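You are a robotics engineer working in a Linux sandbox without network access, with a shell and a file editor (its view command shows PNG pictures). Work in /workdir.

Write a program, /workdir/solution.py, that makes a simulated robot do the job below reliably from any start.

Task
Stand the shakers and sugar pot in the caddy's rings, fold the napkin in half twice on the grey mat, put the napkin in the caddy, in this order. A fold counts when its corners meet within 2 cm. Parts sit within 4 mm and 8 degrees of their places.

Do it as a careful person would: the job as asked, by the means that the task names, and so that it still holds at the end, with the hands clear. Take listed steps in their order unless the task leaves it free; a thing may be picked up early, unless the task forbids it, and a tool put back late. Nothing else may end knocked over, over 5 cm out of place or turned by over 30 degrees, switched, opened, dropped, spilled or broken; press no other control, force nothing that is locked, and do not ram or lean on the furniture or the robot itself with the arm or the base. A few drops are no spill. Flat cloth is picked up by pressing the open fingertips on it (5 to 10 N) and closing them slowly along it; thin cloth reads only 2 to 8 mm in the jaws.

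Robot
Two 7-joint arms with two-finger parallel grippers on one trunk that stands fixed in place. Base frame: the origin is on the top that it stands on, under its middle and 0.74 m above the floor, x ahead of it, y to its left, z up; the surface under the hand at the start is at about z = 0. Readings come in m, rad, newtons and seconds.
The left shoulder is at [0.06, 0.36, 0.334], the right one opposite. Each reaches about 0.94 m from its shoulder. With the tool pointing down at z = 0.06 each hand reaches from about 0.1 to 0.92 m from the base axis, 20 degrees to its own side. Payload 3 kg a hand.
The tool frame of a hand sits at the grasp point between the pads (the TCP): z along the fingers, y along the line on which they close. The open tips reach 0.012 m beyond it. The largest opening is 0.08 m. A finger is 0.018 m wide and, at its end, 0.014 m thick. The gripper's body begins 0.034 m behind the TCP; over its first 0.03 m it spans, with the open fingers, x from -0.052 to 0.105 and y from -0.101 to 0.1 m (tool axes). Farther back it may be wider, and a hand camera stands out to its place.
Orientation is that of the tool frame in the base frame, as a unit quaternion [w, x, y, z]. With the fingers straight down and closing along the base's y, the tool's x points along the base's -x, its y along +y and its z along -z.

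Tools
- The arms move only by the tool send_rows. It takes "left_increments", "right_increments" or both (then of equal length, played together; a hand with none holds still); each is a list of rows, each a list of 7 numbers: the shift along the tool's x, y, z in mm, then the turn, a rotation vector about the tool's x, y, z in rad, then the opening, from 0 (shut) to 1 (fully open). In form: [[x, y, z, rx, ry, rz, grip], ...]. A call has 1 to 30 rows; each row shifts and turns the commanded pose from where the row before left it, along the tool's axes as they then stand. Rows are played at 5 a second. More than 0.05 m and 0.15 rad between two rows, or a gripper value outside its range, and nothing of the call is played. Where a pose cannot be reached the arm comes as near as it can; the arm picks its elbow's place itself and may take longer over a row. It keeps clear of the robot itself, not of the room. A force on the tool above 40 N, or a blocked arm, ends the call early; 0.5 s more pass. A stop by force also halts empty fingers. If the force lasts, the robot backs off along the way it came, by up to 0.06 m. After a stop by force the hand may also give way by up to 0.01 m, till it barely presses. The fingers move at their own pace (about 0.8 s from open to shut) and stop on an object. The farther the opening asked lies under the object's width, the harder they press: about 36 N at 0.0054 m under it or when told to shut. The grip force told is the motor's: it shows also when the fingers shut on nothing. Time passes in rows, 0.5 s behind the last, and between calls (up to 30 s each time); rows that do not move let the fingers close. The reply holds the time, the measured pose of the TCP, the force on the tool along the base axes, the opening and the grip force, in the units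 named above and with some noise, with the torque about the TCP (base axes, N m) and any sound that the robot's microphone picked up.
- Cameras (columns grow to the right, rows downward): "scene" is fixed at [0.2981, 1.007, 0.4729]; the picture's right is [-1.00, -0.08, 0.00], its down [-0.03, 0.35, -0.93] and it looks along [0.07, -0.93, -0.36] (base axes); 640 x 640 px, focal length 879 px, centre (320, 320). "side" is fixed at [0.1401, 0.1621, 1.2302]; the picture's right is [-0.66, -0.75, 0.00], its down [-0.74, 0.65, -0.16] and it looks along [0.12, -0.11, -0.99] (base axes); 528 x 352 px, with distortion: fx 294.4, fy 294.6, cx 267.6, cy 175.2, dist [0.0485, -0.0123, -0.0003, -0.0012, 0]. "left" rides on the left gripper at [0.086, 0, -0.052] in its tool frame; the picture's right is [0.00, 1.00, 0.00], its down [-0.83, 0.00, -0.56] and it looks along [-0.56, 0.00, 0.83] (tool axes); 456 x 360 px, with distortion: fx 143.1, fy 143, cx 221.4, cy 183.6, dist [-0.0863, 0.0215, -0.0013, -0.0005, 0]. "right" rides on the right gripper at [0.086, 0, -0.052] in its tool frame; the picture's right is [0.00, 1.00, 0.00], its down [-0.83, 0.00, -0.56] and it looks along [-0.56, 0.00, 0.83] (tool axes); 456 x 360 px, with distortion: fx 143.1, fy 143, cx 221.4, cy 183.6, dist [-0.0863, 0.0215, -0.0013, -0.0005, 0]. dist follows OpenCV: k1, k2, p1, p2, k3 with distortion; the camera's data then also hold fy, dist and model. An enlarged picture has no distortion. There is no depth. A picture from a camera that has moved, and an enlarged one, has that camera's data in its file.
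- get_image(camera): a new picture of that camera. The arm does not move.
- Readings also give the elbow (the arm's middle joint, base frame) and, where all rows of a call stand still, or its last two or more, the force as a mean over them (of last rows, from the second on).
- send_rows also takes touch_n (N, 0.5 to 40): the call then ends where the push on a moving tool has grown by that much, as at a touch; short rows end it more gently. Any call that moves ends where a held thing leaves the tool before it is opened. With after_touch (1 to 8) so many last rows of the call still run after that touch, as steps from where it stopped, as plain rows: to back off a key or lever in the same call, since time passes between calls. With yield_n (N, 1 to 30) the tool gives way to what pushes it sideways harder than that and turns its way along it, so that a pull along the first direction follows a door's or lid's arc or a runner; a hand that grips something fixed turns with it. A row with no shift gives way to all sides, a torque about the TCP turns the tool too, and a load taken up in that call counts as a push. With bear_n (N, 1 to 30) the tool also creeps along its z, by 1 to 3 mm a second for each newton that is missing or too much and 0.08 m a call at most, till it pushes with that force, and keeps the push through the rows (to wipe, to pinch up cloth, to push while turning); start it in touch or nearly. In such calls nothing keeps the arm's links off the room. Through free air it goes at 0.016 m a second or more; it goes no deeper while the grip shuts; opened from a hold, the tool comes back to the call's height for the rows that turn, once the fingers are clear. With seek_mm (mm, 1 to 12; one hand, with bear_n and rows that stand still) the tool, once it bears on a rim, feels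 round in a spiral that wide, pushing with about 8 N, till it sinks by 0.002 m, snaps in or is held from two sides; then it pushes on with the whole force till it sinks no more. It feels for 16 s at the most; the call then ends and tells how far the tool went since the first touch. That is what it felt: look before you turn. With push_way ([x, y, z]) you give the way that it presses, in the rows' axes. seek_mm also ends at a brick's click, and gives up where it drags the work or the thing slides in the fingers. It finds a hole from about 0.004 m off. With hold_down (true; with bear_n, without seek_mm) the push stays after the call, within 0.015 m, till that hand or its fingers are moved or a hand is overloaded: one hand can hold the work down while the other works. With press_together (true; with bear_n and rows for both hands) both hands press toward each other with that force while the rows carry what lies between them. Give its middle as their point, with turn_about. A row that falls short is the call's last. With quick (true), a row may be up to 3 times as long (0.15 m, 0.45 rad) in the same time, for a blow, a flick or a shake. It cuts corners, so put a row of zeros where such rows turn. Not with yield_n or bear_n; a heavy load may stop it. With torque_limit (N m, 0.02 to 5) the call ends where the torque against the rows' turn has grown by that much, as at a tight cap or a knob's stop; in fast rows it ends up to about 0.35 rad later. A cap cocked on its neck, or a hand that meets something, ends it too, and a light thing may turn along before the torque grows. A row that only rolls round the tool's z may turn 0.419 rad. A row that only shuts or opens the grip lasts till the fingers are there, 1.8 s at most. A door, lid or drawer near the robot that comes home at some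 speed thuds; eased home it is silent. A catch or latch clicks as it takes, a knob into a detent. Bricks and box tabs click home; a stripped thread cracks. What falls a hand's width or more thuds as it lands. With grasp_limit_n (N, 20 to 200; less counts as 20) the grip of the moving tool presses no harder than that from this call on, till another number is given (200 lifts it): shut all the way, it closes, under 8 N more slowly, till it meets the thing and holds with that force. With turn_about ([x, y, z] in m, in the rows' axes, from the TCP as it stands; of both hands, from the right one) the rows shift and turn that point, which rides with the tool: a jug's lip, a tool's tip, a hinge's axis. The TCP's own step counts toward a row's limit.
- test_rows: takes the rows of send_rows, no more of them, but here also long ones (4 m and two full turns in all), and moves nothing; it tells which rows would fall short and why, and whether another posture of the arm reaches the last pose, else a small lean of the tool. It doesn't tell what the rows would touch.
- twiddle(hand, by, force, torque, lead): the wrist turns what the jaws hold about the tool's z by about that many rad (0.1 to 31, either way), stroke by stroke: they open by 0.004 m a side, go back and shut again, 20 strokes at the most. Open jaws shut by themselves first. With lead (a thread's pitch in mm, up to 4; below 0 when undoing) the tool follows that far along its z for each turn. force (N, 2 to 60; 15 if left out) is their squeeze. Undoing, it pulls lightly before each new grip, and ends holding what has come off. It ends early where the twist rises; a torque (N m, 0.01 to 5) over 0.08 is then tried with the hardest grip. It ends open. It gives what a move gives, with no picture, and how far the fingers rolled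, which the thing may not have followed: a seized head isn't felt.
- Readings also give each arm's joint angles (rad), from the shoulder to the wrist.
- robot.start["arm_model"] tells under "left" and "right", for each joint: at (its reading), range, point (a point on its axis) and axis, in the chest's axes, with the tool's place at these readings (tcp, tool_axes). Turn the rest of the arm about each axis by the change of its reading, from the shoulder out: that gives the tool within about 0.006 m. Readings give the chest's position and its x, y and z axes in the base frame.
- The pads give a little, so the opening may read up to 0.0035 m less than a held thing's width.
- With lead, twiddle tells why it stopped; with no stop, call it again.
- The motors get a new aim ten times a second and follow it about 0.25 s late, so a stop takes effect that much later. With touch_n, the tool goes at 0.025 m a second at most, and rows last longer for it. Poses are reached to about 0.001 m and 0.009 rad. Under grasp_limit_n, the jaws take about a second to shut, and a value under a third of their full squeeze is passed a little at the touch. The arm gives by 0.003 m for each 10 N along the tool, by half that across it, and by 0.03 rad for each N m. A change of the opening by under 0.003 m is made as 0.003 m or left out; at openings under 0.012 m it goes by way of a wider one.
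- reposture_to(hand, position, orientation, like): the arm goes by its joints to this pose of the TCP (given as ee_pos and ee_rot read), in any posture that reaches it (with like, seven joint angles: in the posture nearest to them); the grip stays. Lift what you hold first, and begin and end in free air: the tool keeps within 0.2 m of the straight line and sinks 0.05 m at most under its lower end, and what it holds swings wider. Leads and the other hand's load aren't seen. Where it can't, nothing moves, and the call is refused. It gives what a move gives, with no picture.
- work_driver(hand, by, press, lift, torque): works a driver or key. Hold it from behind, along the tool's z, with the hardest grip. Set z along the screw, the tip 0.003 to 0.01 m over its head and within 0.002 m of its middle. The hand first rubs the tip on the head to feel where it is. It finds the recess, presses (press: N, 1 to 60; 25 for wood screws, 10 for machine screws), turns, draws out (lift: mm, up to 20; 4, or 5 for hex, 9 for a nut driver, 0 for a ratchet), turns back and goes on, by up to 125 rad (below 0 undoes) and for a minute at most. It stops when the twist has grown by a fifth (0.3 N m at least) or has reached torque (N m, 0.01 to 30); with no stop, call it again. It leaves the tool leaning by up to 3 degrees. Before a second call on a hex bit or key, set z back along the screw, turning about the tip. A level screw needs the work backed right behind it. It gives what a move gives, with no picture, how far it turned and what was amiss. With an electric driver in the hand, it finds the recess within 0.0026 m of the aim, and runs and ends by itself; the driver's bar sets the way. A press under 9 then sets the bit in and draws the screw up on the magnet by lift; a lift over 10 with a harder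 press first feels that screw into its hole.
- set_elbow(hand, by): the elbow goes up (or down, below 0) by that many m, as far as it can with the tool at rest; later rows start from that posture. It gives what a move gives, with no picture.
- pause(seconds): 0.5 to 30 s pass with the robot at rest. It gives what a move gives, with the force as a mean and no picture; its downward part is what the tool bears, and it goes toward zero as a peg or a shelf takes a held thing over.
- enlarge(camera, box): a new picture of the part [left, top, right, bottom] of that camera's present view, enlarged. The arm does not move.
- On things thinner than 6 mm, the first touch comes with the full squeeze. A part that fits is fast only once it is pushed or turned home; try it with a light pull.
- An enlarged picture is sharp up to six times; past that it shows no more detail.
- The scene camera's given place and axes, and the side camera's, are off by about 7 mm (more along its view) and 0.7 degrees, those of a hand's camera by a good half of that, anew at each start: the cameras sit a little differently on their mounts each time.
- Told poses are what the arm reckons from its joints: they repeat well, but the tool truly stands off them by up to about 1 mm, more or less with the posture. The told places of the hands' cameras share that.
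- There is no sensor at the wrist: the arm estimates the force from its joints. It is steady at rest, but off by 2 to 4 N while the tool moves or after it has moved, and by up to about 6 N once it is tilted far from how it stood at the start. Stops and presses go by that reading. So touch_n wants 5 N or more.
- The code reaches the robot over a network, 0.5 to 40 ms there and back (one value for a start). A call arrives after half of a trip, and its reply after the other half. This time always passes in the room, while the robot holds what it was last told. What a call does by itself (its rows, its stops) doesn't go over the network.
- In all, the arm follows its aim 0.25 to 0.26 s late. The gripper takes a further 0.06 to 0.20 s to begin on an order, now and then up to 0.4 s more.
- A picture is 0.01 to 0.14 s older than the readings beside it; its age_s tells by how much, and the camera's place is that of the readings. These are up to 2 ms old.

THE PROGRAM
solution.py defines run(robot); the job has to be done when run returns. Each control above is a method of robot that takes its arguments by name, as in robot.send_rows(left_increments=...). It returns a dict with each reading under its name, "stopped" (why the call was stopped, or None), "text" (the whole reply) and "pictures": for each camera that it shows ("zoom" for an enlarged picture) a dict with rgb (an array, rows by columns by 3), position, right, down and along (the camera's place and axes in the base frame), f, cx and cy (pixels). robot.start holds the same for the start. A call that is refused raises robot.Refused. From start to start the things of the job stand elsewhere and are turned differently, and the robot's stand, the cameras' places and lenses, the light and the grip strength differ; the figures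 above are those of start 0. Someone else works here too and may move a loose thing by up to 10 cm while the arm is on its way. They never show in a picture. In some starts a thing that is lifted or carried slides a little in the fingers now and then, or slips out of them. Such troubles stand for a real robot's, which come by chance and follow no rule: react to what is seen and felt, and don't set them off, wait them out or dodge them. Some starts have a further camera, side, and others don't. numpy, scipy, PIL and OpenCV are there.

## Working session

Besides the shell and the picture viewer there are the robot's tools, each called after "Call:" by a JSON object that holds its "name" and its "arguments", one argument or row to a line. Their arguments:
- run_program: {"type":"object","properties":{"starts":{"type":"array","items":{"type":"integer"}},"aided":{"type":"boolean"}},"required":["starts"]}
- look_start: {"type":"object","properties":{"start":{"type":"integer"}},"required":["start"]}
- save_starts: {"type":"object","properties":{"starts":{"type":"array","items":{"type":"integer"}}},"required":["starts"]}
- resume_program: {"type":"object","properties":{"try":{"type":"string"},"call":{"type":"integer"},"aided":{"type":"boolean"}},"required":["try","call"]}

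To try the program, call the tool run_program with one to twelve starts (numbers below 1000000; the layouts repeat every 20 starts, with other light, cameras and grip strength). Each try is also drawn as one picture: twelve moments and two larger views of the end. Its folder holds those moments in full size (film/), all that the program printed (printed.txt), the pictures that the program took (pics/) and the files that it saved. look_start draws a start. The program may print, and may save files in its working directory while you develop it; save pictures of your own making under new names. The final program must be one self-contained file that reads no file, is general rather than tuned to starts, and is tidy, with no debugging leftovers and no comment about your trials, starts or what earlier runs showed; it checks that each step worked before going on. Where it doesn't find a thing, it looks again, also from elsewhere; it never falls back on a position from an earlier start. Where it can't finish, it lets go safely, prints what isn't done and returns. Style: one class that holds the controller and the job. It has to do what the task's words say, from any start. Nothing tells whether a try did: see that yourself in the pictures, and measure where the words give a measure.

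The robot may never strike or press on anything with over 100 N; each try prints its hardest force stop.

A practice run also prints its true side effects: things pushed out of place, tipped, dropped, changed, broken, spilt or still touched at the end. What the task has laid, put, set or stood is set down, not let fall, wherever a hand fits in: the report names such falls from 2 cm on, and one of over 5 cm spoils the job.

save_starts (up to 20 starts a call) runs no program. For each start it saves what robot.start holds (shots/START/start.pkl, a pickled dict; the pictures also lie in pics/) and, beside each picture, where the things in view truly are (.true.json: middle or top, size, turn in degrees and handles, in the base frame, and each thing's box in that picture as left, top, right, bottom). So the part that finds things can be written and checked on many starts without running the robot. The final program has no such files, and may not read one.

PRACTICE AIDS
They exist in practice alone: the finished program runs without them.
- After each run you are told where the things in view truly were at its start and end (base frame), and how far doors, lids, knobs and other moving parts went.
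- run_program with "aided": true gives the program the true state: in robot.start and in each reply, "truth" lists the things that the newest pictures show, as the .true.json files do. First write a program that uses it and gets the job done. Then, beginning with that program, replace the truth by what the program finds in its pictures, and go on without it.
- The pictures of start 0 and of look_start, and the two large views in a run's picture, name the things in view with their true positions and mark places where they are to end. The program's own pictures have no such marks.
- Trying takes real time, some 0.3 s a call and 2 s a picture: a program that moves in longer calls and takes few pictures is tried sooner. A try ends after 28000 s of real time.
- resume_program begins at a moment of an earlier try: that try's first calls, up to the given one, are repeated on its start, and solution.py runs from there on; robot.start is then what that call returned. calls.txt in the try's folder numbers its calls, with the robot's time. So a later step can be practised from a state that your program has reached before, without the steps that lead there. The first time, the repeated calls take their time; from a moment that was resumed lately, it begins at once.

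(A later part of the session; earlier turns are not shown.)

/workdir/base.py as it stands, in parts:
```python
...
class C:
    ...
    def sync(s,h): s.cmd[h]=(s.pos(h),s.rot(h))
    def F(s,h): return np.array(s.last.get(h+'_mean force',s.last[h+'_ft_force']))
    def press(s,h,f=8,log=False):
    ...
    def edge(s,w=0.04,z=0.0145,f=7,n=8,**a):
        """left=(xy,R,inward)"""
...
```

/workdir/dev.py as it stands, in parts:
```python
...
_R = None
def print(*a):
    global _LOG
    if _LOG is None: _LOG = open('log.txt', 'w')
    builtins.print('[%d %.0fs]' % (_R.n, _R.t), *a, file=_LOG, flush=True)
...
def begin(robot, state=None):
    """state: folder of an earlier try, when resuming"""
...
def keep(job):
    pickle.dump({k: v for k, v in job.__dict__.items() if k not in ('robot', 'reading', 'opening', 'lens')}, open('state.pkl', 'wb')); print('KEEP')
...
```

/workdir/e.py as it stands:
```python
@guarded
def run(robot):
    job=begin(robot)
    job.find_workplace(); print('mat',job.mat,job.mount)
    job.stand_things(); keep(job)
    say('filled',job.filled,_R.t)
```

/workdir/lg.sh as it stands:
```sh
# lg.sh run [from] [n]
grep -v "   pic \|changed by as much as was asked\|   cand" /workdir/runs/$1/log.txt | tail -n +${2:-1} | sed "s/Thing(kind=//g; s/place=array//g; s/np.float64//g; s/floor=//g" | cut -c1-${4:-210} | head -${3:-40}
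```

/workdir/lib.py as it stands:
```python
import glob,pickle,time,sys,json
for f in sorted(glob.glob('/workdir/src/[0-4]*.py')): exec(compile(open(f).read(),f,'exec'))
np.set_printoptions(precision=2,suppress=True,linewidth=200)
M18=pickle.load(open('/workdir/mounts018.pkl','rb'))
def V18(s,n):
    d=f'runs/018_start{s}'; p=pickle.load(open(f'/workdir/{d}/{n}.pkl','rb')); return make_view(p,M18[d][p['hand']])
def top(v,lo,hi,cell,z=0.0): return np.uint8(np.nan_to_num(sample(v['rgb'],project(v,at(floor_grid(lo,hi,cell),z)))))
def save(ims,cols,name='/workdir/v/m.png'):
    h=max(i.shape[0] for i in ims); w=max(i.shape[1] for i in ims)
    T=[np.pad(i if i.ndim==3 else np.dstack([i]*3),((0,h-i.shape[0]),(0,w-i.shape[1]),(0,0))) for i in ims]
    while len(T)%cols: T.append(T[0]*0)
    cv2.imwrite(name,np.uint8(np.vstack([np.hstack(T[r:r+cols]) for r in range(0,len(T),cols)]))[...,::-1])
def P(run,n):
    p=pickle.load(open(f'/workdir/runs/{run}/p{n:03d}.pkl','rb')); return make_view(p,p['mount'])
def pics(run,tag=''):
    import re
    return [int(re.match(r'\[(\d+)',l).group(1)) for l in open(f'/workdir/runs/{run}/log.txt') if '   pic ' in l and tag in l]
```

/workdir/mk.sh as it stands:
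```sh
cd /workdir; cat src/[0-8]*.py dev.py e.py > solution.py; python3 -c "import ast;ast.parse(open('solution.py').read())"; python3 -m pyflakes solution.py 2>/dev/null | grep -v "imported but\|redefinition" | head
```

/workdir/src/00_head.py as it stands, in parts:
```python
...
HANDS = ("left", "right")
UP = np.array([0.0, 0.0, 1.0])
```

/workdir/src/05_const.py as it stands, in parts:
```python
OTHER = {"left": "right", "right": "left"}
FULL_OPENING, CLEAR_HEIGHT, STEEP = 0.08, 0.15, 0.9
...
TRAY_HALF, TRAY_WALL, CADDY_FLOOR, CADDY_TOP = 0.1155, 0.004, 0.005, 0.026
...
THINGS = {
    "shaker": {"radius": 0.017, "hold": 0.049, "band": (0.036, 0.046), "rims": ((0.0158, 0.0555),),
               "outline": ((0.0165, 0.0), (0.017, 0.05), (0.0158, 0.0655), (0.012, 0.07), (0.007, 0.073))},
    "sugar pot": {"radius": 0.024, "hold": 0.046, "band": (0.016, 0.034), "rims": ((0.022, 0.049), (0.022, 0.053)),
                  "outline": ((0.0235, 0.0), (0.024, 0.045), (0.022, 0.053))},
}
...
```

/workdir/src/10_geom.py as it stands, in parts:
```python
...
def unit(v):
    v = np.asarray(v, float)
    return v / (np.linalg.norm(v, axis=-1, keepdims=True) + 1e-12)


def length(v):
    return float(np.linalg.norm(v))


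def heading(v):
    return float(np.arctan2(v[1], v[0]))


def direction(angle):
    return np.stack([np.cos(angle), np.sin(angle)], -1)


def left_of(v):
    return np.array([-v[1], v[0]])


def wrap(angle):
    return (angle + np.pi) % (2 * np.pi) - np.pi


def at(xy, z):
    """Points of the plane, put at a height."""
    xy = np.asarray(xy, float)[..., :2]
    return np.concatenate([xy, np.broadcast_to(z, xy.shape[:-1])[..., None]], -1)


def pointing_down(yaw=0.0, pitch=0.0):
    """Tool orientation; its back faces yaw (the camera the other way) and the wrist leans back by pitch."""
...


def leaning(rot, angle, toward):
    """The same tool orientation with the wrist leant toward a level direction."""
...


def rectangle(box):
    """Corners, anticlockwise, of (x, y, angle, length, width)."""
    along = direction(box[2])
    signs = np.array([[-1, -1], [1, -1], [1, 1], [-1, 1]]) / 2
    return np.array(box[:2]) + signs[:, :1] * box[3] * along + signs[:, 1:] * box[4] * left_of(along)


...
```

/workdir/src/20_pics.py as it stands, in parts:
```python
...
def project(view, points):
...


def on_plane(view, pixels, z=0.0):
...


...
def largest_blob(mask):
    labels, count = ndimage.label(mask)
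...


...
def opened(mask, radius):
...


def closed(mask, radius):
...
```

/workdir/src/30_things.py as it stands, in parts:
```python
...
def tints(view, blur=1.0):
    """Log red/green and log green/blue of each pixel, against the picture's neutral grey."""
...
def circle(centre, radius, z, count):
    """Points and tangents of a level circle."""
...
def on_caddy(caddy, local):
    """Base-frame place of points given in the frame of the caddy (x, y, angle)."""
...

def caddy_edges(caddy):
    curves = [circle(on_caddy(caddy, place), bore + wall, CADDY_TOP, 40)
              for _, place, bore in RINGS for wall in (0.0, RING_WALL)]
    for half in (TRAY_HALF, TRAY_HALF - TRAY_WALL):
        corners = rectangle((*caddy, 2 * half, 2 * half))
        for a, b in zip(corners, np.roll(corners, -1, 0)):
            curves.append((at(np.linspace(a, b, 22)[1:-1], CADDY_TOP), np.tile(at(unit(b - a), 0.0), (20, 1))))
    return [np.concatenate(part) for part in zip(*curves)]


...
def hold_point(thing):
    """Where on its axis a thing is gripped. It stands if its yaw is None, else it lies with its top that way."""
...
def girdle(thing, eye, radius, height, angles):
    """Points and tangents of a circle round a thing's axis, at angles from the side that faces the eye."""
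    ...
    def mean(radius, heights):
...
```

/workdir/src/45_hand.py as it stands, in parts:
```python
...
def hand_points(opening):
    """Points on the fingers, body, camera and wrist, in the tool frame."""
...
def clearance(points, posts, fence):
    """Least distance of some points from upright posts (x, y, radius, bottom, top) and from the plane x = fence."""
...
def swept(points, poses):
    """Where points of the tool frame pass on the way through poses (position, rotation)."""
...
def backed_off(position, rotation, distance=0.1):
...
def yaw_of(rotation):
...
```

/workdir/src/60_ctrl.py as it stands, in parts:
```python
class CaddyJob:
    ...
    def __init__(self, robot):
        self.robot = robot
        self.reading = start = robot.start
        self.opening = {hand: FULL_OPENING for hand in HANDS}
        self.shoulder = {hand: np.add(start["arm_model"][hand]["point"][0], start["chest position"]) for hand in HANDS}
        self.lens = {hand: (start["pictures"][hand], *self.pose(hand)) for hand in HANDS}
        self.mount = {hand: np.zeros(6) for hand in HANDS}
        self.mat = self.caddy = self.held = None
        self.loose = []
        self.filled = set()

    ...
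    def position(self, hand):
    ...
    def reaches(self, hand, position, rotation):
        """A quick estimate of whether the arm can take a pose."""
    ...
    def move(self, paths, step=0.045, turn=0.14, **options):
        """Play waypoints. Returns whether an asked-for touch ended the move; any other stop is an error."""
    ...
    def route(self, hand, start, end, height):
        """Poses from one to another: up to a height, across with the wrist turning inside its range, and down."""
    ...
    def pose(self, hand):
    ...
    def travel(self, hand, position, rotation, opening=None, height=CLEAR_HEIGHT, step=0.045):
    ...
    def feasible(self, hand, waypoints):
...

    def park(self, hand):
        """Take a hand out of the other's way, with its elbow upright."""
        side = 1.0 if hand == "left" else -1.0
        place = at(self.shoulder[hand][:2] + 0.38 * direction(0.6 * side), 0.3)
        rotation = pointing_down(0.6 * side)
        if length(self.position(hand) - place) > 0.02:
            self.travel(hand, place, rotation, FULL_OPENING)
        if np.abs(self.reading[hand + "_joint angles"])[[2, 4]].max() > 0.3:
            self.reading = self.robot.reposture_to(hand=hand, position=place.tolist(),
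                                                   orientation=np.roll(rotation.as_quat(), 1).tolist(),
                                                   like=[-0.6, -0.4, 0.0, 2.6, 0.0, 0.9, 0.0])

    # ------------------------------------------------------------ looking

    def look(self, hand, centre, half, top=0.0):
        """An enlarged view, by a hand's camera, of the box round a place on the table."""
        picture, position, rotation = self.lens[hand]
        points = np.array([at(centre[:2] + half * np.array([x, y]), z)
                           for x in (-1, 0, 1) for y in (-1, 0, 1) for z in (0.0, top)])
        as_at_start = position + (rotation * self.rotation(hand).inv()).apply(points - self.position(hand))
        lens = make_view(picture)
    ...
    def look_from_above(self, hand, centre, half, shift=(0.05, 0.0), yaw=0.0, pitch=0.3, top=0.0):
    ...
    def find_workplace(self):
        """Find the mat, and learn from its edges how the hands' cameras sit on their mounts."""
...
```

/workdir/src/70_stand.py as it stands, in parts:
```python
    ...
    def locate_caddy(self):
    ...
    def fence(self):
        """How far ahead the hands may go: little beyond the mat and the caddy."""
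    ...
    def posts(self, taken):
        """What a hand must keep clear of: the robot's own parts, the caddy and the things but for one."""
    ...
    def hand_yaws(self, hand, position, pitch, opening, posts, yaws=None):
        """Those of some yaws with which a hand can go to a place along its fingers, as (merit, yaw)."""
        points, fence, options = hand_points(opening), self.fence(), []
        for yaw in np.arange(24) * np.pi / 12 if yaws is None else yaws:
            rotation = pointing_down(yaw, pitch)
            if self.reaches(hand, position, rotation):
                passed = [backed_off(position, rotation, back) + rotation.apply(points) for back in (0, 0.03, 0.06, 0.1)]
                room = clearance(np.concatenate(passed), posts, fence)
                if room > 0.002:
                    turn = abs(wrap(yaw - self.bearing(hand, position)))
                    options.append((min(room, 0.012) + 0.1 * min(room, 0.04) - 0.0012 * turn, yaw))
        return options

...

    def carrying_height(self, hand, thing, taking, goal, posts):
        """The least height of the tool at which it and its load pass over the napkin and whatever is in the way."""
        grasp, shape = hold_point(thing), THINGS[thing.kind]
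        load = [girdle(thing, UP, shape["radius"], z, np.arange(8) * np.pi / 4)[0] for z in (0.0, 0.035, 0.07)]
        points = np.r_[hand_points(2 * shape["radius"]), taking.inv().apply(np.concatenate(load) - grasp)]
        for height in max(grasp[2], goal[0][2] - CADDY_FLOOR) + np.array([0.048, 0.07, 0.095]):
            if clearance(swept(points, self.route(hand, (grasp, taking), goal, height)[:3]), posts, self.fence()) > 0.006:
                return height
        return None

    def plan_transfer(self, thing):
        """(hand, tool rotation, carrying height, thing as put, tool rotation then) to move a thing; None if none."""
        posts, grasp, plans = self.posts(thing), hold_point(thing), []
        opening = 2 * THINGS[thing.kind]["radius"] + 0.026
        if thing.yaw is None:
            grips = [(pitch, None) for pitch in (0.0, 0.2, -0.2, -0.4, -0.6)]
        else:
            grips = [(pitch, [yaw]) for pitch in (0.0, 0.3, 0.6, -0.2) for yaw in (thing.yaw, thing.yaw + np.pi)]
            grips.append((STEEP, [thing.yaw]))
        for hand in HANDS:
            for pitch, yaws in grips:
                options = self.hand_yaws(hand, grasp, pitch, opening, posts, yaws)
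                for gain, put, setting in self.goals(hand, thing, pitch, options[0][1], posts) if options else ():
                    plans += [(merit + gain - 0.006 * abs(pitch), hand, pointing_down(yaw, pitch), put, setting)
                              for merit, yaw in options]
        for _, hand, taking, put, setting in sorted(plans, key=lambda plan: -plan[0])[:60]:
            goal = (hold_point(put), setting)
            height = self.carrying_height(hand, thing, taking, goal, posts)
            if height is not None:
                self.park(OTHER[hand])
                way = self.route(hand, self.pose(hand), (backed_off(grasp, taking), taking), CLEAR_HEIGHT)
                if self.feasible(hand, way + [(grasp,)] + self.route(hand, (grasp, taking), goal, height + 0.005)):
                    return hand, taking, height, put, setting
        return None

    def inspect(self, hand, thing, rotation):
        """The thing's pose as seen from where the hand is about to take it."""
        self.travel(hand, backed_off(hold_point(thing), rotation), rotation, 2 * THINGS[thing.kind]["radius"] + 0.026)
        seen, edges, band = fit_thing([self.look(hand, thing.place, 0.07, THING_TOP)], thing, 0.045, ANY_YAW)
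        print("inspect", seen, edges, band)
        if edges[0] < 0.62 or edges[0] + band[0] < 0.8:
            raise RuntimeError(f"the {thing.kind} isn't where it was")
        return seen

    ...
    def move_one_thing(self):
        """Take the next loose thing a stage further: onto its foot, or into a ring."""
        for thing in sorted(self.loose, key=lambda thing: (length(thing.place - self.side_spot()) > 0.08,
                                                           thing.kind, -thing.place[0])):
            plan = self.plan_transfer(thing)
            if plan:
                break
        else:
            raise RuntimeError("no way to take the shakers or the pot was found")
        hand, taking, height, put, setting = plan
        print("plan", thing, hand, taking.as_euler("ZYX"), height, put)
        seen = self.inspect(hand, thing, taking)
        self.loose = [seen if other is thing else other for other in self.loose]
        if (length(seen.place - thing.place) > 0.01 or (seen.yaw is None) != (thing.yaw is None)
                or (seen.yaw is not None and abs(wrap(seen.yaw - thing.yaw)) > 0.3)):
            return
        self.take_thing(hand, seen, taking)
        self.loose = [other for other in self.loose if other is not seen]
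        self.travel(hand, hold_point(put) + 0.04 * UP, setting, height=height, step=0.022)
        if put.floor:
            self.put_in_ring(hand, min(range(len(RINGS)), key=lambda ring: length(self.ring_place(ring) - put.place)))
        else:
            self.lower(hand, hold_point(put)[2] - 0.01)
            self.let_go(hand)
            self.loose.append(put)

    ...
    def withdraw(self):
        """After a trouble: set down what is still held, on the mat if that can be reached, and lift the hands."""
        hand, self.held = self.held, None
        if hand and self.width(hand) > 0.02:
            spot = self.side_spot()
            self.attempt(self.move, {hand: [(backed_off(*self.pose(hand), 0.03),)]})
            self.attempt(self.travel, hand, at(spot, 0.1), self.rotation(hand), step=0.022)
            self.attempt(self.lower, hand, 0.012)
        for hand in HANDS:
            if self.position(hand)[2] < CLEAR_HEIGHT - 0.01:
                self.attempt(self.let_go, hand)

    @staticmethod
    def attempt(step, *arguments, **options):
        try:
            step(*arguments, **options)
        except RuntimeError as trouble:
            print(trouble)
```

```bash
cd /workdir && python3 - <<'E'
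p='/workdir/src/70_stand.py'; s=open(p).read()
s=s.replace("if self.reaches(hand, position, rotation):\n","if all(self.reaches(hand, backed_off(position, rotation, back), rotation) for back in (0, 0.1)):\n")
i=s.index('    def carrying_height('); j=s.index('    def plan_transfer(')
s=s[:i]+'''    def carrying_way(self, hand, thing, taking, goal, posts):
        """The lowest way, to above a goal, on which hand and load pass over the napkin and clear all else."""
        grasp, shape = hold_point(thing), THINGS[thing.kind]
        load = [girdle(thing, UP, shape["radius"], z, np.arange(8) * np.pi / 4)[0] for z in (0.0, 0.035, 0.07)]
        points = np.r_[hand_points(2 * shape["radius"]), taking.inv().apply(np.concatenate(load) - grasp)]
        for height in max(grasp[2], goal[0][2] - CADDY_FLOOR) + np.array([0.048, 0.07, 0.095]):
            for short in (0.0, 0.09):
                way = self.route(hand, (grasp, taking), (goal[0] - [short, 0.0, 0.0], goal[1]), height)[:3]
                way += [(at(goal[0], height), goal[1])] * bool(short)
                if clearance(swept(points, way), posts, self.fence()) > 0.006:
                    return way
        return None

'''+s[j:]
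s=s.replace('''            height = self.carrying_height(hand, thing, taking, goal, posts)
            if height is not None:
                self.park(OTHER[hand])
                way = self.route(hand, self.pose(hand), (backed_off(grasp, taking), taking), CLEAR_HEIGHT)
                if self.feasible(hand, way + [(grasp,)] + self.route(hand, (grasp, taking), goal, height + 0.005)):
                    return hand, taking, height, put, setting''','''            way = self.carrying_way(hand, thing, taking, goal, posts)
            if way:
                self.park(OTHER[hand])
                coming = self.route(hand, self.pose(hand), (backed_off(grasp, taking), taking), CLEAR_HEIGHT)
                if self.feasible(hand, coming + [(grasp,)] + way + [goal, (backed_off(*goal),)]):
                    return hand, taking, way, put''')
s=s.replace('"""(hand, tool rotation, carrying height, thing as put, tool rotation then) to move a thing; None if none."""','"""A hand, its rotation, its way and the thing as put down, for moving a thing; None if there are none."""')
s=s.replace("hand, taking, height, put, setting = plan","hand, taking, way, put = plan").replace('taking.as_euler("ZYX"), height, put)','round(yaw_of(taking), 2), way[0][0][2].round(3), len(way), put)')
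s=s.replace("        self.travel(hand, hold_point(put) + 0.04 * UP, setting, height=height, step=0.022)\n","        self.move({hand: [(at(self.position(hand), way[0][0][2]),), *way[1:], (hold_point(put) + 0.04 * UP,)]}, 0.022)\n")
s=s.replace("if edges[0] < 0.62 or edges[0] + band[0] < 0.8:","if edges[0] < 0.56 or edges[0] + band[0] < 0.72:")
s=s.replace('''                self.attempt(self.let_go, hand)
''','''                self.attempt(self.let_go, hand)
        for hand in sorted(HANDS, key=lambda hand: self.position(hand)[1] * (1 if hand == "right" else -1)):
            self.attempt(self.park, hand)
''')
s=s.replace('''    @staticmethod
    def attempt(step, *arguments, **options):
        try:
            step(*arguments, **options)
        except RuntimeError as trouble:
            print(trouble)
''','')
open(p,'w').write(s)
p='/workdir/src/60_ctrl.py'; s=open(p).read()
i=s.index('    def park('); j=s.index('    # ------------------------------------------------------------ looking')
s=s[:i]+'''    def attempt(self, step, *arguments, **options):
        """Run a step; whether it went through without trouble."""
        try:
            step(*arguments, **options)
        except (RuntimeError, self.robot.Refused) as trouble:
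            print(f"Trouble: {trouble}")
            return False
        return True

    def park(self, hand):
        """Take a hand out of the other's way, with its elbow upright."""
        side = 1.0 if hand == "left" else -1.0
        place = at(self.shoulder[hand][:2] + 0.38 * direction(0.6 * side), 0.3)
        rotation = pointing_down(0.6 * side)
        there = length(self.position(hand) - place) < 0.02 or self.attempt(self.travel, hand, place, rotation, FULL_OPENING)
        if not there or np.abs(self.reading[hand + "_joint angles"])[[2, 4]].max() > 0.3:
            self.reading = self.robot.reposture_to(hand=hand, position=place.tolist(),
                                                   orientation=np.roll(rotation.as_quat(), 1).tolist(),
                                                   like=[-0.6, -0.4, 0.0, 2.6, 0.0, 0.9, 0.0])

'''+s[j:]
open(p,'w').write(s)
E
sh mk.sh
```

```text
(no output)
```

Call:
{"name": "run_program", "arguments": {
  "starts": [8,11,14],
  "aided": true
}}

```text
start 8: the program ran to its end; ended at 117 s after 70 calls; force stops 0; side effects: none; picture: runs/024_start8/film.png
truly, at the start (base frame, m): shaker middle [0.129, 0.158, 0.037], turned 82.0 degrees; shaker middle [0.294, 0.255, 0.037], turned 126.0 degrees; sugar pot middle [0.411, 0.356, 0.037], turned 107.0 degrees; napkin middle [0.276, 0.108, 0.014], its own corners [[0.219, 0.187, 0.001], [0.19, 0.031, 0.001], [0.351, 0.022, 0.001], [0.353, 0.205, 0.001]], 30% lying open; grey mat top [0.4, -0.285, 0.0], turned 90.0 degrees; caddy top [0.575, 0.125, 0.005], turned 90.0 degrees; caddy middle [0.544, 0.125, 0.013], turned 90.0 degrees
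truly, at the end (base frame, m): shaker middle [0.429, 0.202, 0.042], turned 52.0 degrees; shaker middle [0.428, 0.046, 0.042], turned 157.0 degrees; sugar pot middle [0.427, 0.125, 0.042], turned 90.0 degrees; napkin middle [0.276, 0.108, 0.014], its own corners [[0.219, 0.187, 0.001], [0.19, 0.031, 0.001], [0.351, 0.022, 0.001], [0.353, 0.205, 0.001]], 30% lying open; grey mat top [0.4, -0.285, 0.0], turned 90.0 degrees; caddy top [0.575, 0.125, 0.005], turned 90.0 degrees; caddy middle [0.544, 0.125, 0.013], turned 90.0 degrees; pink t-shirt middle [0.287, -0.716, 0.033], its own corners (two of the hem, then the upper outer ends) [[0.271, -0.763, 0.001], [0.274, -0.698, 0.001], [0.27, -0.63, 0.001], [0.326, -0.78, 0.001]], the middle of its top edge [0.284, -0.672, 0.04], 18% lying open; folded purple t-shirt middle [0.541, -0.694, 0.052], turned -90.0 degrees; folded purple t-shirt middle [0.547, -0.7, 0.031], turned -89.0 degrees; folded purple t-shirt middle [0.55, -0.696, 0.01], turned -91.0 degrees
filled {0, 1, 2} 116.7

start 11: the program ran to its end; ended at 174 s after 99 calls; force stops 0; side effects: none; picture: runs/024_start11/film.png
truly, at the start (base frame, m): shaker middle [0.244, 0.311, 0.037], turned 69.0 degrees; shaker middle [0.311, 0.247, 0.037], turned 105.0 degrees; sugar pot middle [0.321, 0.332, 0.037], turned 118.0 degrees; napkin middle [0.276, 0.108, 0.014], its own corners [[0.219, 0.187, 0.001], [0.19, 0.031, 0.001], [0.351, 0.022, 0.001], [0.353, 0.205, 0.001]], 30% lying open; grey mat top [0.4, -0.285, 0.0], turned 90.0 degrees; caddy top [0.575, 0.125, 0.005], turned 90.0 degrees; caddy middle [0.544, 0.125, 0.013], turned 90.0 degrees
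truly, at the end (base frame, m): shaker middle [0.427, 0.203, 0.042], turned 107.0 degrees; shaker middle [0.427, 0.048, 0.042], turned 61.0 degrees; sugar pot middle [0.427, 0.126, 0.042], turned 144.0 degrees; napkin middle [0.276, 0.108, 0.014], its own corners [[0.219, 0.187, 0.001], [0.19, 0.031, 0.001], [0.351, 0.022, 0.001], [0.353, 0.205, 0.001]], 30% lying open; grey mat top [0.4, -0.285, 0.0], turned 90.0 degrees; caddy top [0.575, 0.125, 0.005], turned 90.0 degrees; caddy middle [0.544, 0.125, 0.013], turned 90.0 degrees
filled {0, 1, 2} 174.2

start 14: the program ran to its end; ended at 117 s after 77 calls; force stops 0; side effects: none; picture: runs/024_start14/film.png
truly, at the start (base frame, m): shaker middle [0.303, 0.297, 0.037], turned 129.0 degrees; shaker middle [0.454, 0.289, 0.037], turned 73.0 degrees; sugar pot middle [0.379, 0.351, 0.037], turned 103.0 degrees; napkin middle [0.276, 0.108, 0.014], its own corners [[0.219, 0.187, 0.001], [0.19, 0.031, 0.001], [0.351, 0.022, 0.001], [0.353, 0.205, 0.001]], 30% lying open; grey mat top [0.4, -0.285, 0.0], turned 90.0 degrees; caddy top [0.575, 0.125, 0.005], turned 90.0 degrees; caddy middle [0.544, 0.125, 0.013], turned 90.0 degrees
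truly, at the end (base frame, m): shaker middle [0.429, 0.203, 0.042], turned 113.0 degrees; shaker middle [0.429, 0.047, 0.042], turned 12.0 degrees; sugar pot middle [0.428, 0.124, 0.042], turned 107.0 degrees; napkin middle [0.276, 0.108, 0.014], its own corners [[0.219, 0.187, 0.001], [0.19, 0.031, 0.001], [0.351, 0.022, 0.001], [0.353, 0.205, 0.001]], 30% lying open; grey mat top [0.4, -0.285, 0.0], turned 90.0 degrees; caddy top [0.575, 0.125, 0.005], turned 90.0 degrees; caddy middle [0.544, 0.125, 0.013], turned 90.0 degrees
filled {0, 1, 2} 117.1
```

```bash
cd /workdir && cat > src/40_napkin.py <<'E'


# ---------------------------------------------------------------- the napkin

def cloth_mask(view):
    """The pixels that have the napkin's yellow."""
    tint = tints(view, 0.7)
    return (tint[..., 1] > 0.42) & (tint[..., 0] < 0.1 + 0.2 * tint[..., 1])


def hide_caddy(view, mask, caddy):
    """A mask without the pixels that the caddy covers."""
    mask = np.uint8(mask)
    for box in ((*caddy, *[2 * TRAY_HALF + 0.006] * 2), (*on_caddy(caddy, (-0.145, 0.0)), caddy[2], 0.072, 0.212)):
        corners = np.concatenate([at(rectangle(box), z) for z in (0.0, CADDY_TOP)])
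        cv2.fillConvexPoly(mask, cv2.convexHull(np.int32(project(view, corners).round().clip(-5000, 5000))), 0)
    return mask > 0


def outline_of(view, mask, z):
    """The rim of the largest patch of a mask, laid on a level plane: anticlockwise, a point to the millimetre."""
    patch = largest_blob(opened(closed(mask, 1), 1))
    if patch.sum() < 300:
        return None
    fine = cv2.resize(cv2.GaussianBlur(np.float32(patch), (0, 0), 0.7), None, fx=2, fy=2) > 0.5
    rim = max(cv2.findContours(np.uint8(fine), cv2.RETR_EXTERNAL, cv2.CHAIN_APPROX_NONE)[0], key=len)[:, 0]
    rim = on_plane(view, ndimage.gaussian_filter1d(rim / 2 - 0.25, 1.5, axis=0, mode="wrap"), z)
    rim = rim if cv2.contourArea(np.float32(rim), True) > 0 else rim[::-1]
    along = np.r_[0.0, np.cumsum(np.linalg.norm(np.diff(rim, axis=0), axis=1))]
    return np.stack([np.interp(np.arange(0, along[-1], 0.001), along, axis) for axis in rim.T], 1)


def area_of(outline):
    return cv2.contourArea(np.float32(outline))


def corners_of(outline):
    """The outline's points, in their order, each with its inward direction and how like a cloth's corner it is."""
    def bend(span):
        ahead, behind = np.roll(outline, -span, 0) - outline, outline - np.roll(outline, span, 0)
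        return wrap(np.arctan2(*ahead.T[::-1]) - np.arctan2(*behind.T[::-1]))

    def leg(index, way):
        points = outline[(index + way * np.arange(4, 26)) % len(outline)]
        return points.mean(0), unit(points[-6:].mean(0) - points[:6].mean(0))

    sharpness = bend(10) + bend(24)
    hull = cv2.convexHull(np.float32(outline))
    corners = []
    for index in np.flatnonzero((sharpness == ndimage.maximum_filter1d(sharpness, 50, mode="wrap")) & (sharpness > 1.3)):
        (a, ahead), (b, behind) = leg(index, 1), leg(index, -1)
        angle = np.arccos(np.clip(ahead @ behind, -1, 1))
        inward, point = unit(ahead + behind), outline[index]
        blunt = 0.01
        if 0.6 < angle < 2.4:
            meet = a + np.linalg.solve(np.array([ahead, -behind]).T, b - a)[0] * ahead
            blunt = length(meet - point)
            point = meet if blunt < 0.004 else point
        sunk = max(0.0, cv2.pointPolygonTest(hull, tuple(point), True))
        flaws = np.array([(angle - np.pi / 2) / 0.6, (bend(45)[index] - np.pi / 2) / 0.9, blunt / 0.006, sunk / 0.02])
        corners.append(Corner(point, inward, np.exp(-flaws @ flaws), index))
    return corners
E
cat >> src/05_const.py <<'E'
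Corner = namedtuple("Corner", "point inward merit index")
NAPKIN = 0.335
E
cat >> lib.py <<'E'
def show_nap(v,lo,hi,cell=0.0012,z=0.002,hide=True,label=''):
    m=cloth_mask(v)
    if hide and v['picture'].get('caddy') is not None: m=hide_caddy(v,m,v['picture']['caddy'])
    o=outline_of(v,m,z); im=top(v,lo,hi,cell,z).copy()
    px=lambda p:(int(round((p[1]-lo[1])/cell)),int(round((p[0]-lo[0])/cell)))
    if o is not None:
        for p in o[::4]: cv2.circle(im,px(p),0,(255,0,0),-1)
        for c in corners_of(o):
            cv2.line(im,px(c.point),px(c.point+0.02*c.inward),(0,0,255),1); cv2.putText(im,'%d'%(100*c.merit),px(c.point-0.012*c.inward+[0.005,-0.01]),0,.4,(0,255,255))
        label+=' %.2f'%(area_of(o)/NAPKIN**2)
    for t in v['picture'].get('truth') or []:
        if t['name']=='napkin':
            for k in t['own_corners']: cv2.circle(im,px(k),2,(255,0,255),-1)
    cv2.putText(im,label,(3,12),0,.45,(255,255,255)); return im
E
cat > t.py <<'E'
from lib import *
ims=[]
for run in ('023_start4','023_start5','023_start6','023_start7','022_start13','023_start18','022_start2','022_start3'):
    n=pics(run,'look_from')[6]; v=P(run,n); v['picture']['caddy']=P(run,pics(run)[-1])['picture']['caddy']
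    ims.append(show_nap(v,(0.08,-0.06),(0.48,0.3),label=run[4:]))
save(ims,4)
E
python3 t.py
```

```text
(no output)
```

View /workdir/v/m.png

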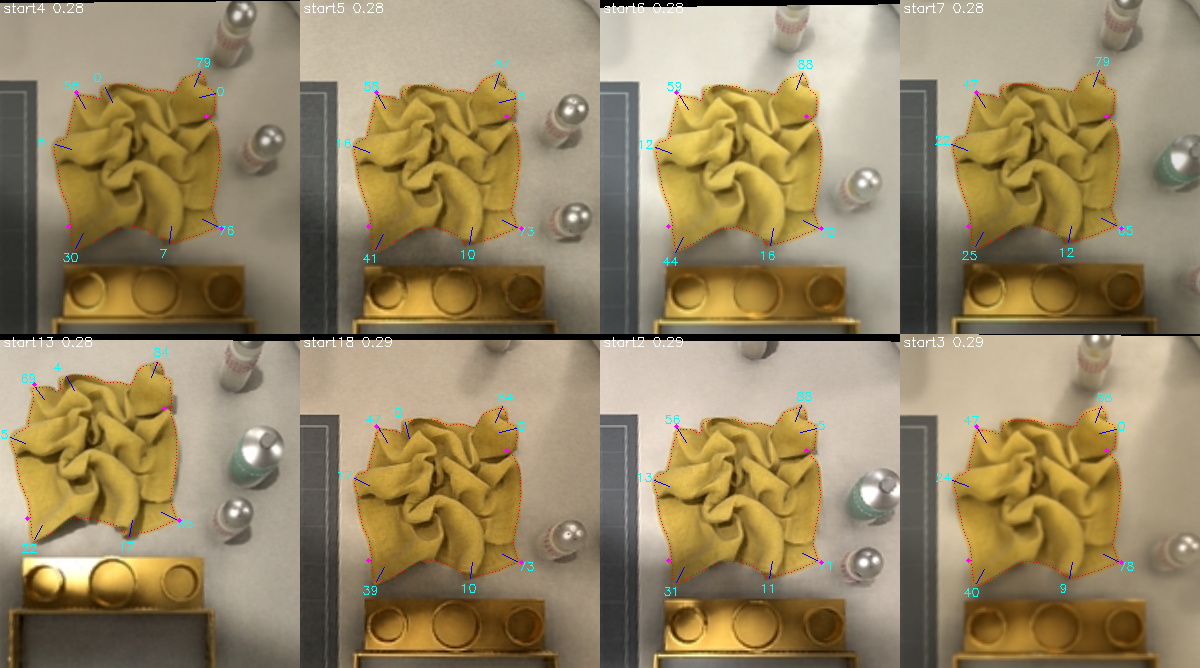

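```bash
cd /workdir && sed -i 's/on_caddy/in_frame/g' src/*.py && python3 - <<'E'
p='/workdir/src/30_things.py'; s=open(p).read()
i=s.index('def in_frame'); j=s.index('def caddy_edges')
s=s[:i]+s[j:]
open(p,'w').write(s)
p='/workdir/src/10_geom.py'; s=open(p).read()
s=s.replace('def rectangle(box):','''def in_frame(frame, local):
    """Base-frame place of points given in a level frame (x, y, angle)."""
    along = direction(frame[2])
    local = np.asarray(local, float)
    return frame[:2] + local[..., :1] * along + local[..., 1:] * left_of(along)


def turned(v, angle):
    return in_frame(np.array([0.0, 0.0, angle]), v)


def rectangle(box):''')
open(p,'w').write(s)
E
cat >> src/05_const.py <<'E'
Grip = namedtuple("Grip", "place inward rotation")
# An edge is pinched with one fingertip on the cloth, FLAP inside the edge and MARGIN from the corner.
FLAP, MARGIN, PINCH_OPENING = 0.03, 0.018, 0.05
E
cat > src/80_napkin.py <<'E'

    # ------------------------------------------------------------ handling cloth

    def on_mat(self, ahead, from_left):
        """The place on the mat that lies so far ahead of its middle and so far in from its left edge."""
        return in_frame(self.mat, (ahead, self.mat[4] / 2 - from_left))

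    def see_napkin(self):
        """The outline of the whole napkin, from above."""
        self.park("left")
        centres = [self.on_mat(0.02, 0.2), self.on_mat(-0.1, -0.1), self.on_mat(-0.05, -0.25), self.on_mat(0.02, 0.38)]
        if self.napkin is not None:
            centres.insert(0, self.napkin)
        for centre in centres:
            half = 0.27
            for _ in range(2):
                stand = np.clip(centre, self.on_mat(-0.03, 0.33), [self.on_mat(0.04, 0.0)[0], self.caddy[1]])
                view = self.look_from_above("right", centre, half, stand - centre + [0.05, 0.0], top=0.02)
                mask = hide_caddy(view, cloth_mask(view), self.caddy)
                outline = outline_of(view, mask, 0.002)
                if outline is None or area_of(outline) < 0.1 * NAPKIN ** 2:
                    break
                pixels = project(view, at(outline, 0.002))
                if pixels.min() > 3 and np.all(pixels.max(0) < np.array(mask.shape[::-1]) - 4):
                    self.napkin = outline.mean(0)
                    return outline
                centre, half = outline.mean(0), 0.33
        raise RuntimeError("the napkin wasn't found")

    def edge_grip(self, hand, corner, way, backs, flap=FLAP):
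        """A grip beside a corner, on the edge that leaves it anticlockwise (way 1) or clockwise (-1); None if none.

        The back of the hand faces along that edge (back 1) or the other way (-1).
        """
        along, inward = turned(corner.inward, -way * np.pi / 4), turned(corner.inward, way * np.pi / 4)
        place = corner.point + MARGIN * along + flap * inward
        position = at(place - inward * PINCH_OPENING / 2, 0.016)
        if length(position[:2] - self.shoulder[hand][:2]) < 0.37:
            return None
        for pitch in (0.0, 0.25, -0.2):
            for back in backs:
                rotation = pointing_down(heading(back * along), pitch)
                points = position + rotation.apply(hand_points(PINCH_OPENING))
                if self.reaches(hand, position, rotation) and clearance(points, self.posts(None), self.fence()) > 0.003:
                    return Grip(place, inward, rotation)
        return None

    def pinch(self, grips, layers=1):
        """Scoop up an edge with each hand: the inner fingertip stays on the cloth while the outer one closes."""
        starts = {hand: grip.place - grip.inward * PINCH_OPENING / 2 for hand, grip in grips.items()}
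        for hand in sorted(grips, reverse=True):
            rotation = leaning(grips[hand].rotation, 0.02 * layers, -grips[hand].inward)
            self.travel(hand, at(starts[hand], 0.07), rotation, PINCH_OPENING, 0.13)
        self.move({hand: [(at(starts[hand], z),) for z in (0.04, 0.022, 0.018, 0.016)] for hand in grips})
        self.move({hand: [(None,)] * 3 + [(self.position(hand) + at(grip.inward, 0.0) * part * PINCH_OPENING / 2,
                                           None, (1 - part) * PINCH_OPENING) for part in np.arange(1, 9) / 8]
                   for hand, grip in grips.items()}, bear_n=7, grasp_limit_n=200)
        self.move({hand: [(self.position(hand) + z * UP,) for z in (0.006, 0.014)] for hand in grips})
        print("pinch", [(self.position(hand), self.width(hand)) for hand in grips])
        if not all(self.holds_cloth(hand) for hand in grips):
            raise RuntimeError("the napkin's edge wasn't caught")

    def holds_cloth(self, hand):
        return self.opening[hand] == 0 and self.width(hand) > 0.0006

    def release(self, hands, onward):
        """Open the fingers so that the pinched flap falls onward, flat, and lift the hands."""
        ends = {hand: self.position(hand) + at(onward, 0.0) * 0.021 for hand in hands}
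        self.move({hand: [(None, None, 0.008), (None, None, 0.024), (end, None, 0.067), (None,), (None,),
                          (end + 0.012 * UP,), (at(end, 0.07),)] for hand, end in ends.items()}, 0.025)

    # ------------------------------------------------------------ spreading the napkin

    def drag_onto_mat(self, corners):
        """Pull the napkin by one corner across the mat."""
        goal = self.on_mat(0.12, 0.4)
        for corner in sorted(corners, key=lambda c: c.inward @ unit(goal - c.point) - c.merit):
            for hand, way in ((hand, way) for hand in HANDS[::-1] for way in (1, -1)):
                grip = self.edge_grip(hand, corner, way, (1, -1))
                if grip:
                    end = goal if hand == "right" else self.on_mat(0.02, 0.3)
                    self.park(OTHER[hand])
                    self.pinch({hand: grip})
                    onward = unit(end - grip.place)
                    yaw = yaw_of(grip.rotation) + wrap(2 * (heading(onward) - heading(grip.inward))) / 2
                    if not self.reaches(hand, at(end, 0.02), pointing_down(yaw)):
                        yaw = yaw_of(grip.rotation)
                    self.move({hand: [(at(grip.place + 0.03 * onward, 0.06),),
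                                      (at(end - 0.03 * onward, 0.05), pointing_down(yaw)), (at(end, 0.022),)]}, 0.03)
                    self.release([hand], onward)
                    self.napkin = end - 0.2 * onward
                    return
        raise RuntimeError("no corner of the napkin can be reached")

    def corner_pair(self, corners, rim, avoid):
        """Grips for both hands at the two corners likeliest to be neighbours; None if there are none."""
        pairs = []
        for first in corners:
            for second in corners:
                span = length(second.point - first.point)
                way = 1 if (second.index - first.index) % rim < rim / 2 else -1
                if 0.23 < span < NAPKIN + 0.035 and unit(second.point - first.point) @ unit([1.0, -1.0]) > -0.35:
                    grips = {"left": self.edge_grip("left", first, way, (1,)),
                             "right": self.edge_grip("right", second, -way, (-1,))}
                    again = sum(length(c.point - place) < 0.06 for c in (first, second) for place in avoid)
                    if all(grips.values()):
                        pairs.append((first.merit + second.merit + 3 * min(span, NAPKIN) - 0.35 * again, grips))
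        return max(pairs, key=lambda pair: pair[0])[1] if pairs else None

    def hang_and_drape(self, grips):
        """Lift the napkin by two corners, pull it taut, and lay it out over the mat from left to right."""
        self.pinch(grips)
        across, onward = direction(self.mat[2]), -left_of(direction(self.mat[2]))
        span = grips["right"].place - grips["left"].place
        middle, rotation = grips["left"].place + span / 2, pointing_down(self.mat[2])

        def both(centre, z, span, turn=None):
            return {hand: (at(centre + side * span / 2, z), turn) for hand, side in zip(HANDS, (-1, 1))}

        def play(stations, *arguments, **options):
            return self.move({hand: [station[hand] for station in stations] for hand in HANDS}, *arguments, **options)

        start, width = self.on_mat(0.035, 0.02), min(length(span), NAPKIN - 0.05) - 0.005
        halfway = unit(unit(span) + across)
        play([both(middle, 0.08, span), both((middle + start) / 2, 0.24, width * halfway, pointing_down(heading(halfway))),
              both(start, 0.37, width * across, rotation)], 0.035)
        play([both(start, 0.37, (NAPKIN - 0.02) * across)], touch_n=5)
        span = (length(self.position("right") - self.position("left")) - 0.004) * across
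        print("span", span, [self.reading[hand + "_ft_force"] for hand in HANDS])
        self.robot.get_image(camera="scene")
        play([both(start + far * onward, z, span) for far, z in
              ((0.0, 0.36), (0.03, 0.315), (0.1, 0.27), (0.31, 0.04), (0.33, 0.022))], 0.035)
        self.release(HANDS, onward)
        self.napkin = start + 0.19 * onward
        return [self.position(hand)[:2] for hand in HANDS]
E
python3 - <<'E'
p='/workdir/src/60_ctrl.py'; s=open(p).read()
s=s.replace("self.mat = self.caddy = self.held = None","self.mat = self.caddy = self.napkin = self.held = None")
open(p,'w').write(s)
E
cat >> dev.py <<'E'
def trueK(job, tag, look=True):
    T = _R.r.get_image(camera='side').get('truth') if look else _R.truth
    if look: _R.n += 1
    for t in T or []:
        if t['name'] == 'napkin':
            K = np.array(t['own_corners']); g = [round(length(K[i] - K[j]) * 1000) for i, j in ((0,1),(2,3),(0,3),(1,2),(0,2),(1,3))]
            print('K', tag, (K * 1000).round().astype(int).tolist(), 'open', t['lies_open'], 'top', t['top_z'], 'gaps', g); return K
def skip_things(job):
    job.find_workplace(); job.locate_caddy(); job.filled = {0, 1, 2}
E
cat > e.py <<'E'
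@guarded
def run(robot):
    job=begin(robot); skip_things(job); avoid=[]
    for k in range(5):
        o=job.see_napkin(); trueK(job,k,False); C=corners_of(o)
        if k==4: break
        g=job.corner_pair(C,len(o),avoid) if k else None
        try:
            if g: avoid=job.hang_and_drape(g)
            else: job.drag_onto_mat(C)
        except RuntimeError as e:
            print(e); job.withdraw()
    keep(job)
E
sh mk.sh
```

```text
(no output)
```

Call:
{"name": "run_program", "arguments": {
  "starts": [1,5,13],
  "aided": true
}}

```text
start 1: the program ran to its end; ended at 154 s after 67 calls; force stops 0; side effects: none; picture: runs/025_start1/film.png
truly, at the start (base frame, m): shaker middle [0.232, 0.28, 0.037], turned 112.0 degrees; shaker middle [0.421, 0.312, 0.037], turned 122.0 degrees; sugar pot middle [0.34, 0.346, 0.037], turned 117.0 degrees; napkin middle [0.276, 0.108, 0.014], its own corners [[0.219, 0.187, 0.001], [0.19, 0.031, 0.001], [0.351, 0.022, 0.001], [0.353, 0.205, 0.001]], 30% lying open; grey mat top [0.4, -0.285, 0.0], turned 90.0 degrees; caddy top [0.575, 0.125, 0.005], turned 90.0 degrees; caddy middle [0.544, 0.125, 0.013], turned 90.0 degrees
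truly, at the end (base frame, m): shaker middle [0.232, 0.28, 0.037], turned 112.0 degrees; shaker middle [0.421, 0.312, 0.037], turned 122.0 degrees; sugar pot middle [0.34, 0.346, 0.037], turned 117.0 degrees; napkin middle [0.441, -0.273, 0.007], its own corners [[0.254, -0.377, 0.002], [0.416, -0.171, 0.004], [0.609, -0.38, 0.001], [0.443, -0.123, 0.001]], 45% lying open; grey mat top [0.4, -0.285, 0.0], turned 90.0 degrees; caddy top [0.575, 0.125, 0.005], turned 90.0 degrees

start 5: the program ran to its end; ended at 167 s after 74 calls; force stops 0; side effects: none; picture: runs/025_start5/film.png
truly, at the start (base frame, m): shaker middle [0.239, 0.242, 0.037], turned 112.0 degrees; shaker middle [0.349, 0.246, 0.037], turned 105.0 degrees; sugar pot middle [0.331, 0.344, 0.037], turned 70.0 degrees; napkin middle [0.276, 0.108, 0.014], its own corners [[0.219, 0.187, 0.001], [0.19, 0.031, 0.001], [0.351, 0.022, 0.001], [0.353, 0.205, 0.001]], 30% lying open; grey mat top [0.4, -0.285, 0.0], turned 90.0 degrees; caddy top [0.575, 0.125, 0.005], turned 90.0 degrees; caddy middle [0.544, 0.125, 0.013], turned 90.0 degrees
truly, at the end (base frame, m): shaker middle [0.239, 0.242, 0.037], turned 112.0 degrees; shaker middle [0.349, 0.246, 0.037], turned 105.0 degrees; sugar pot middle [0.331, 0.344, 0.037], turned 70.0 degrees; napkin middle [0.44, -0.229, 0.002], its own corners [[0.617, -0.058, 0.001], [0.602, -0.382, 0.016], [0.272, -0.386, 0.015], [0.302, -0.066, 0.024]], 96% lying open; grey mat top [0.4, -0.285, 0.0], turned 90.0 degrees; caddy top [0.575, 0.125, 0.005], turned 90.0 degrees

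start 13: the program ran to its end; ended at 155 s after 69 calls; force stops 0; side effects: none; picture: runs/025_start13/film.png
truly, at the start (base frame, m): shaker middle [0.132, 0.218, 0.037], turned 95.0 degrees; shaker middle [0.311, 0.205, 0.037], turned 75.0 degrees; sugar pot middle [0.24, 0.234, 0.037], turned 127.0 degrees; napkin middle [0.226, 0.058, 0.014], its own corners [[0.169, 0.137, 0.001], [0.14, -0.019, 0.001], [0.301, -0.028, 0.001], [0.303, 0.155, 0.001]], 30% lying open; grey mat top [0.35, -0.335, 0.0], turned 90.0 degrees; caddy top [0.525, 0.075, 0.005], turned 90.0 degrees; caddy middle [0.494, 0.075, 0.013], turned 90.0 degrees
truly, at the end (base frame, m): shaker middle [0.132, 0.218, 0.037], turned 95.0 degrees; shaker middle [0.311, 0.205, 0.037], turned 75.0 degrees; sugar pot middle [0.24, 0.234, 0.037], turned 127.0 degrees; napkin middle [0.331, -0.29, 0.016], its own corners [[0.261, -0.193, 0.001], [0.304, -0.392, 0.001], [0.363, -0.271, 0.001], [0.295, -0.243, 0.005]], 22% lying open; grey mat top [0.35, -0.335, 0.0], turned 90.0 degrees; caddy top [0.525, 0.075, 0.005], turned 90.0 degrees
```

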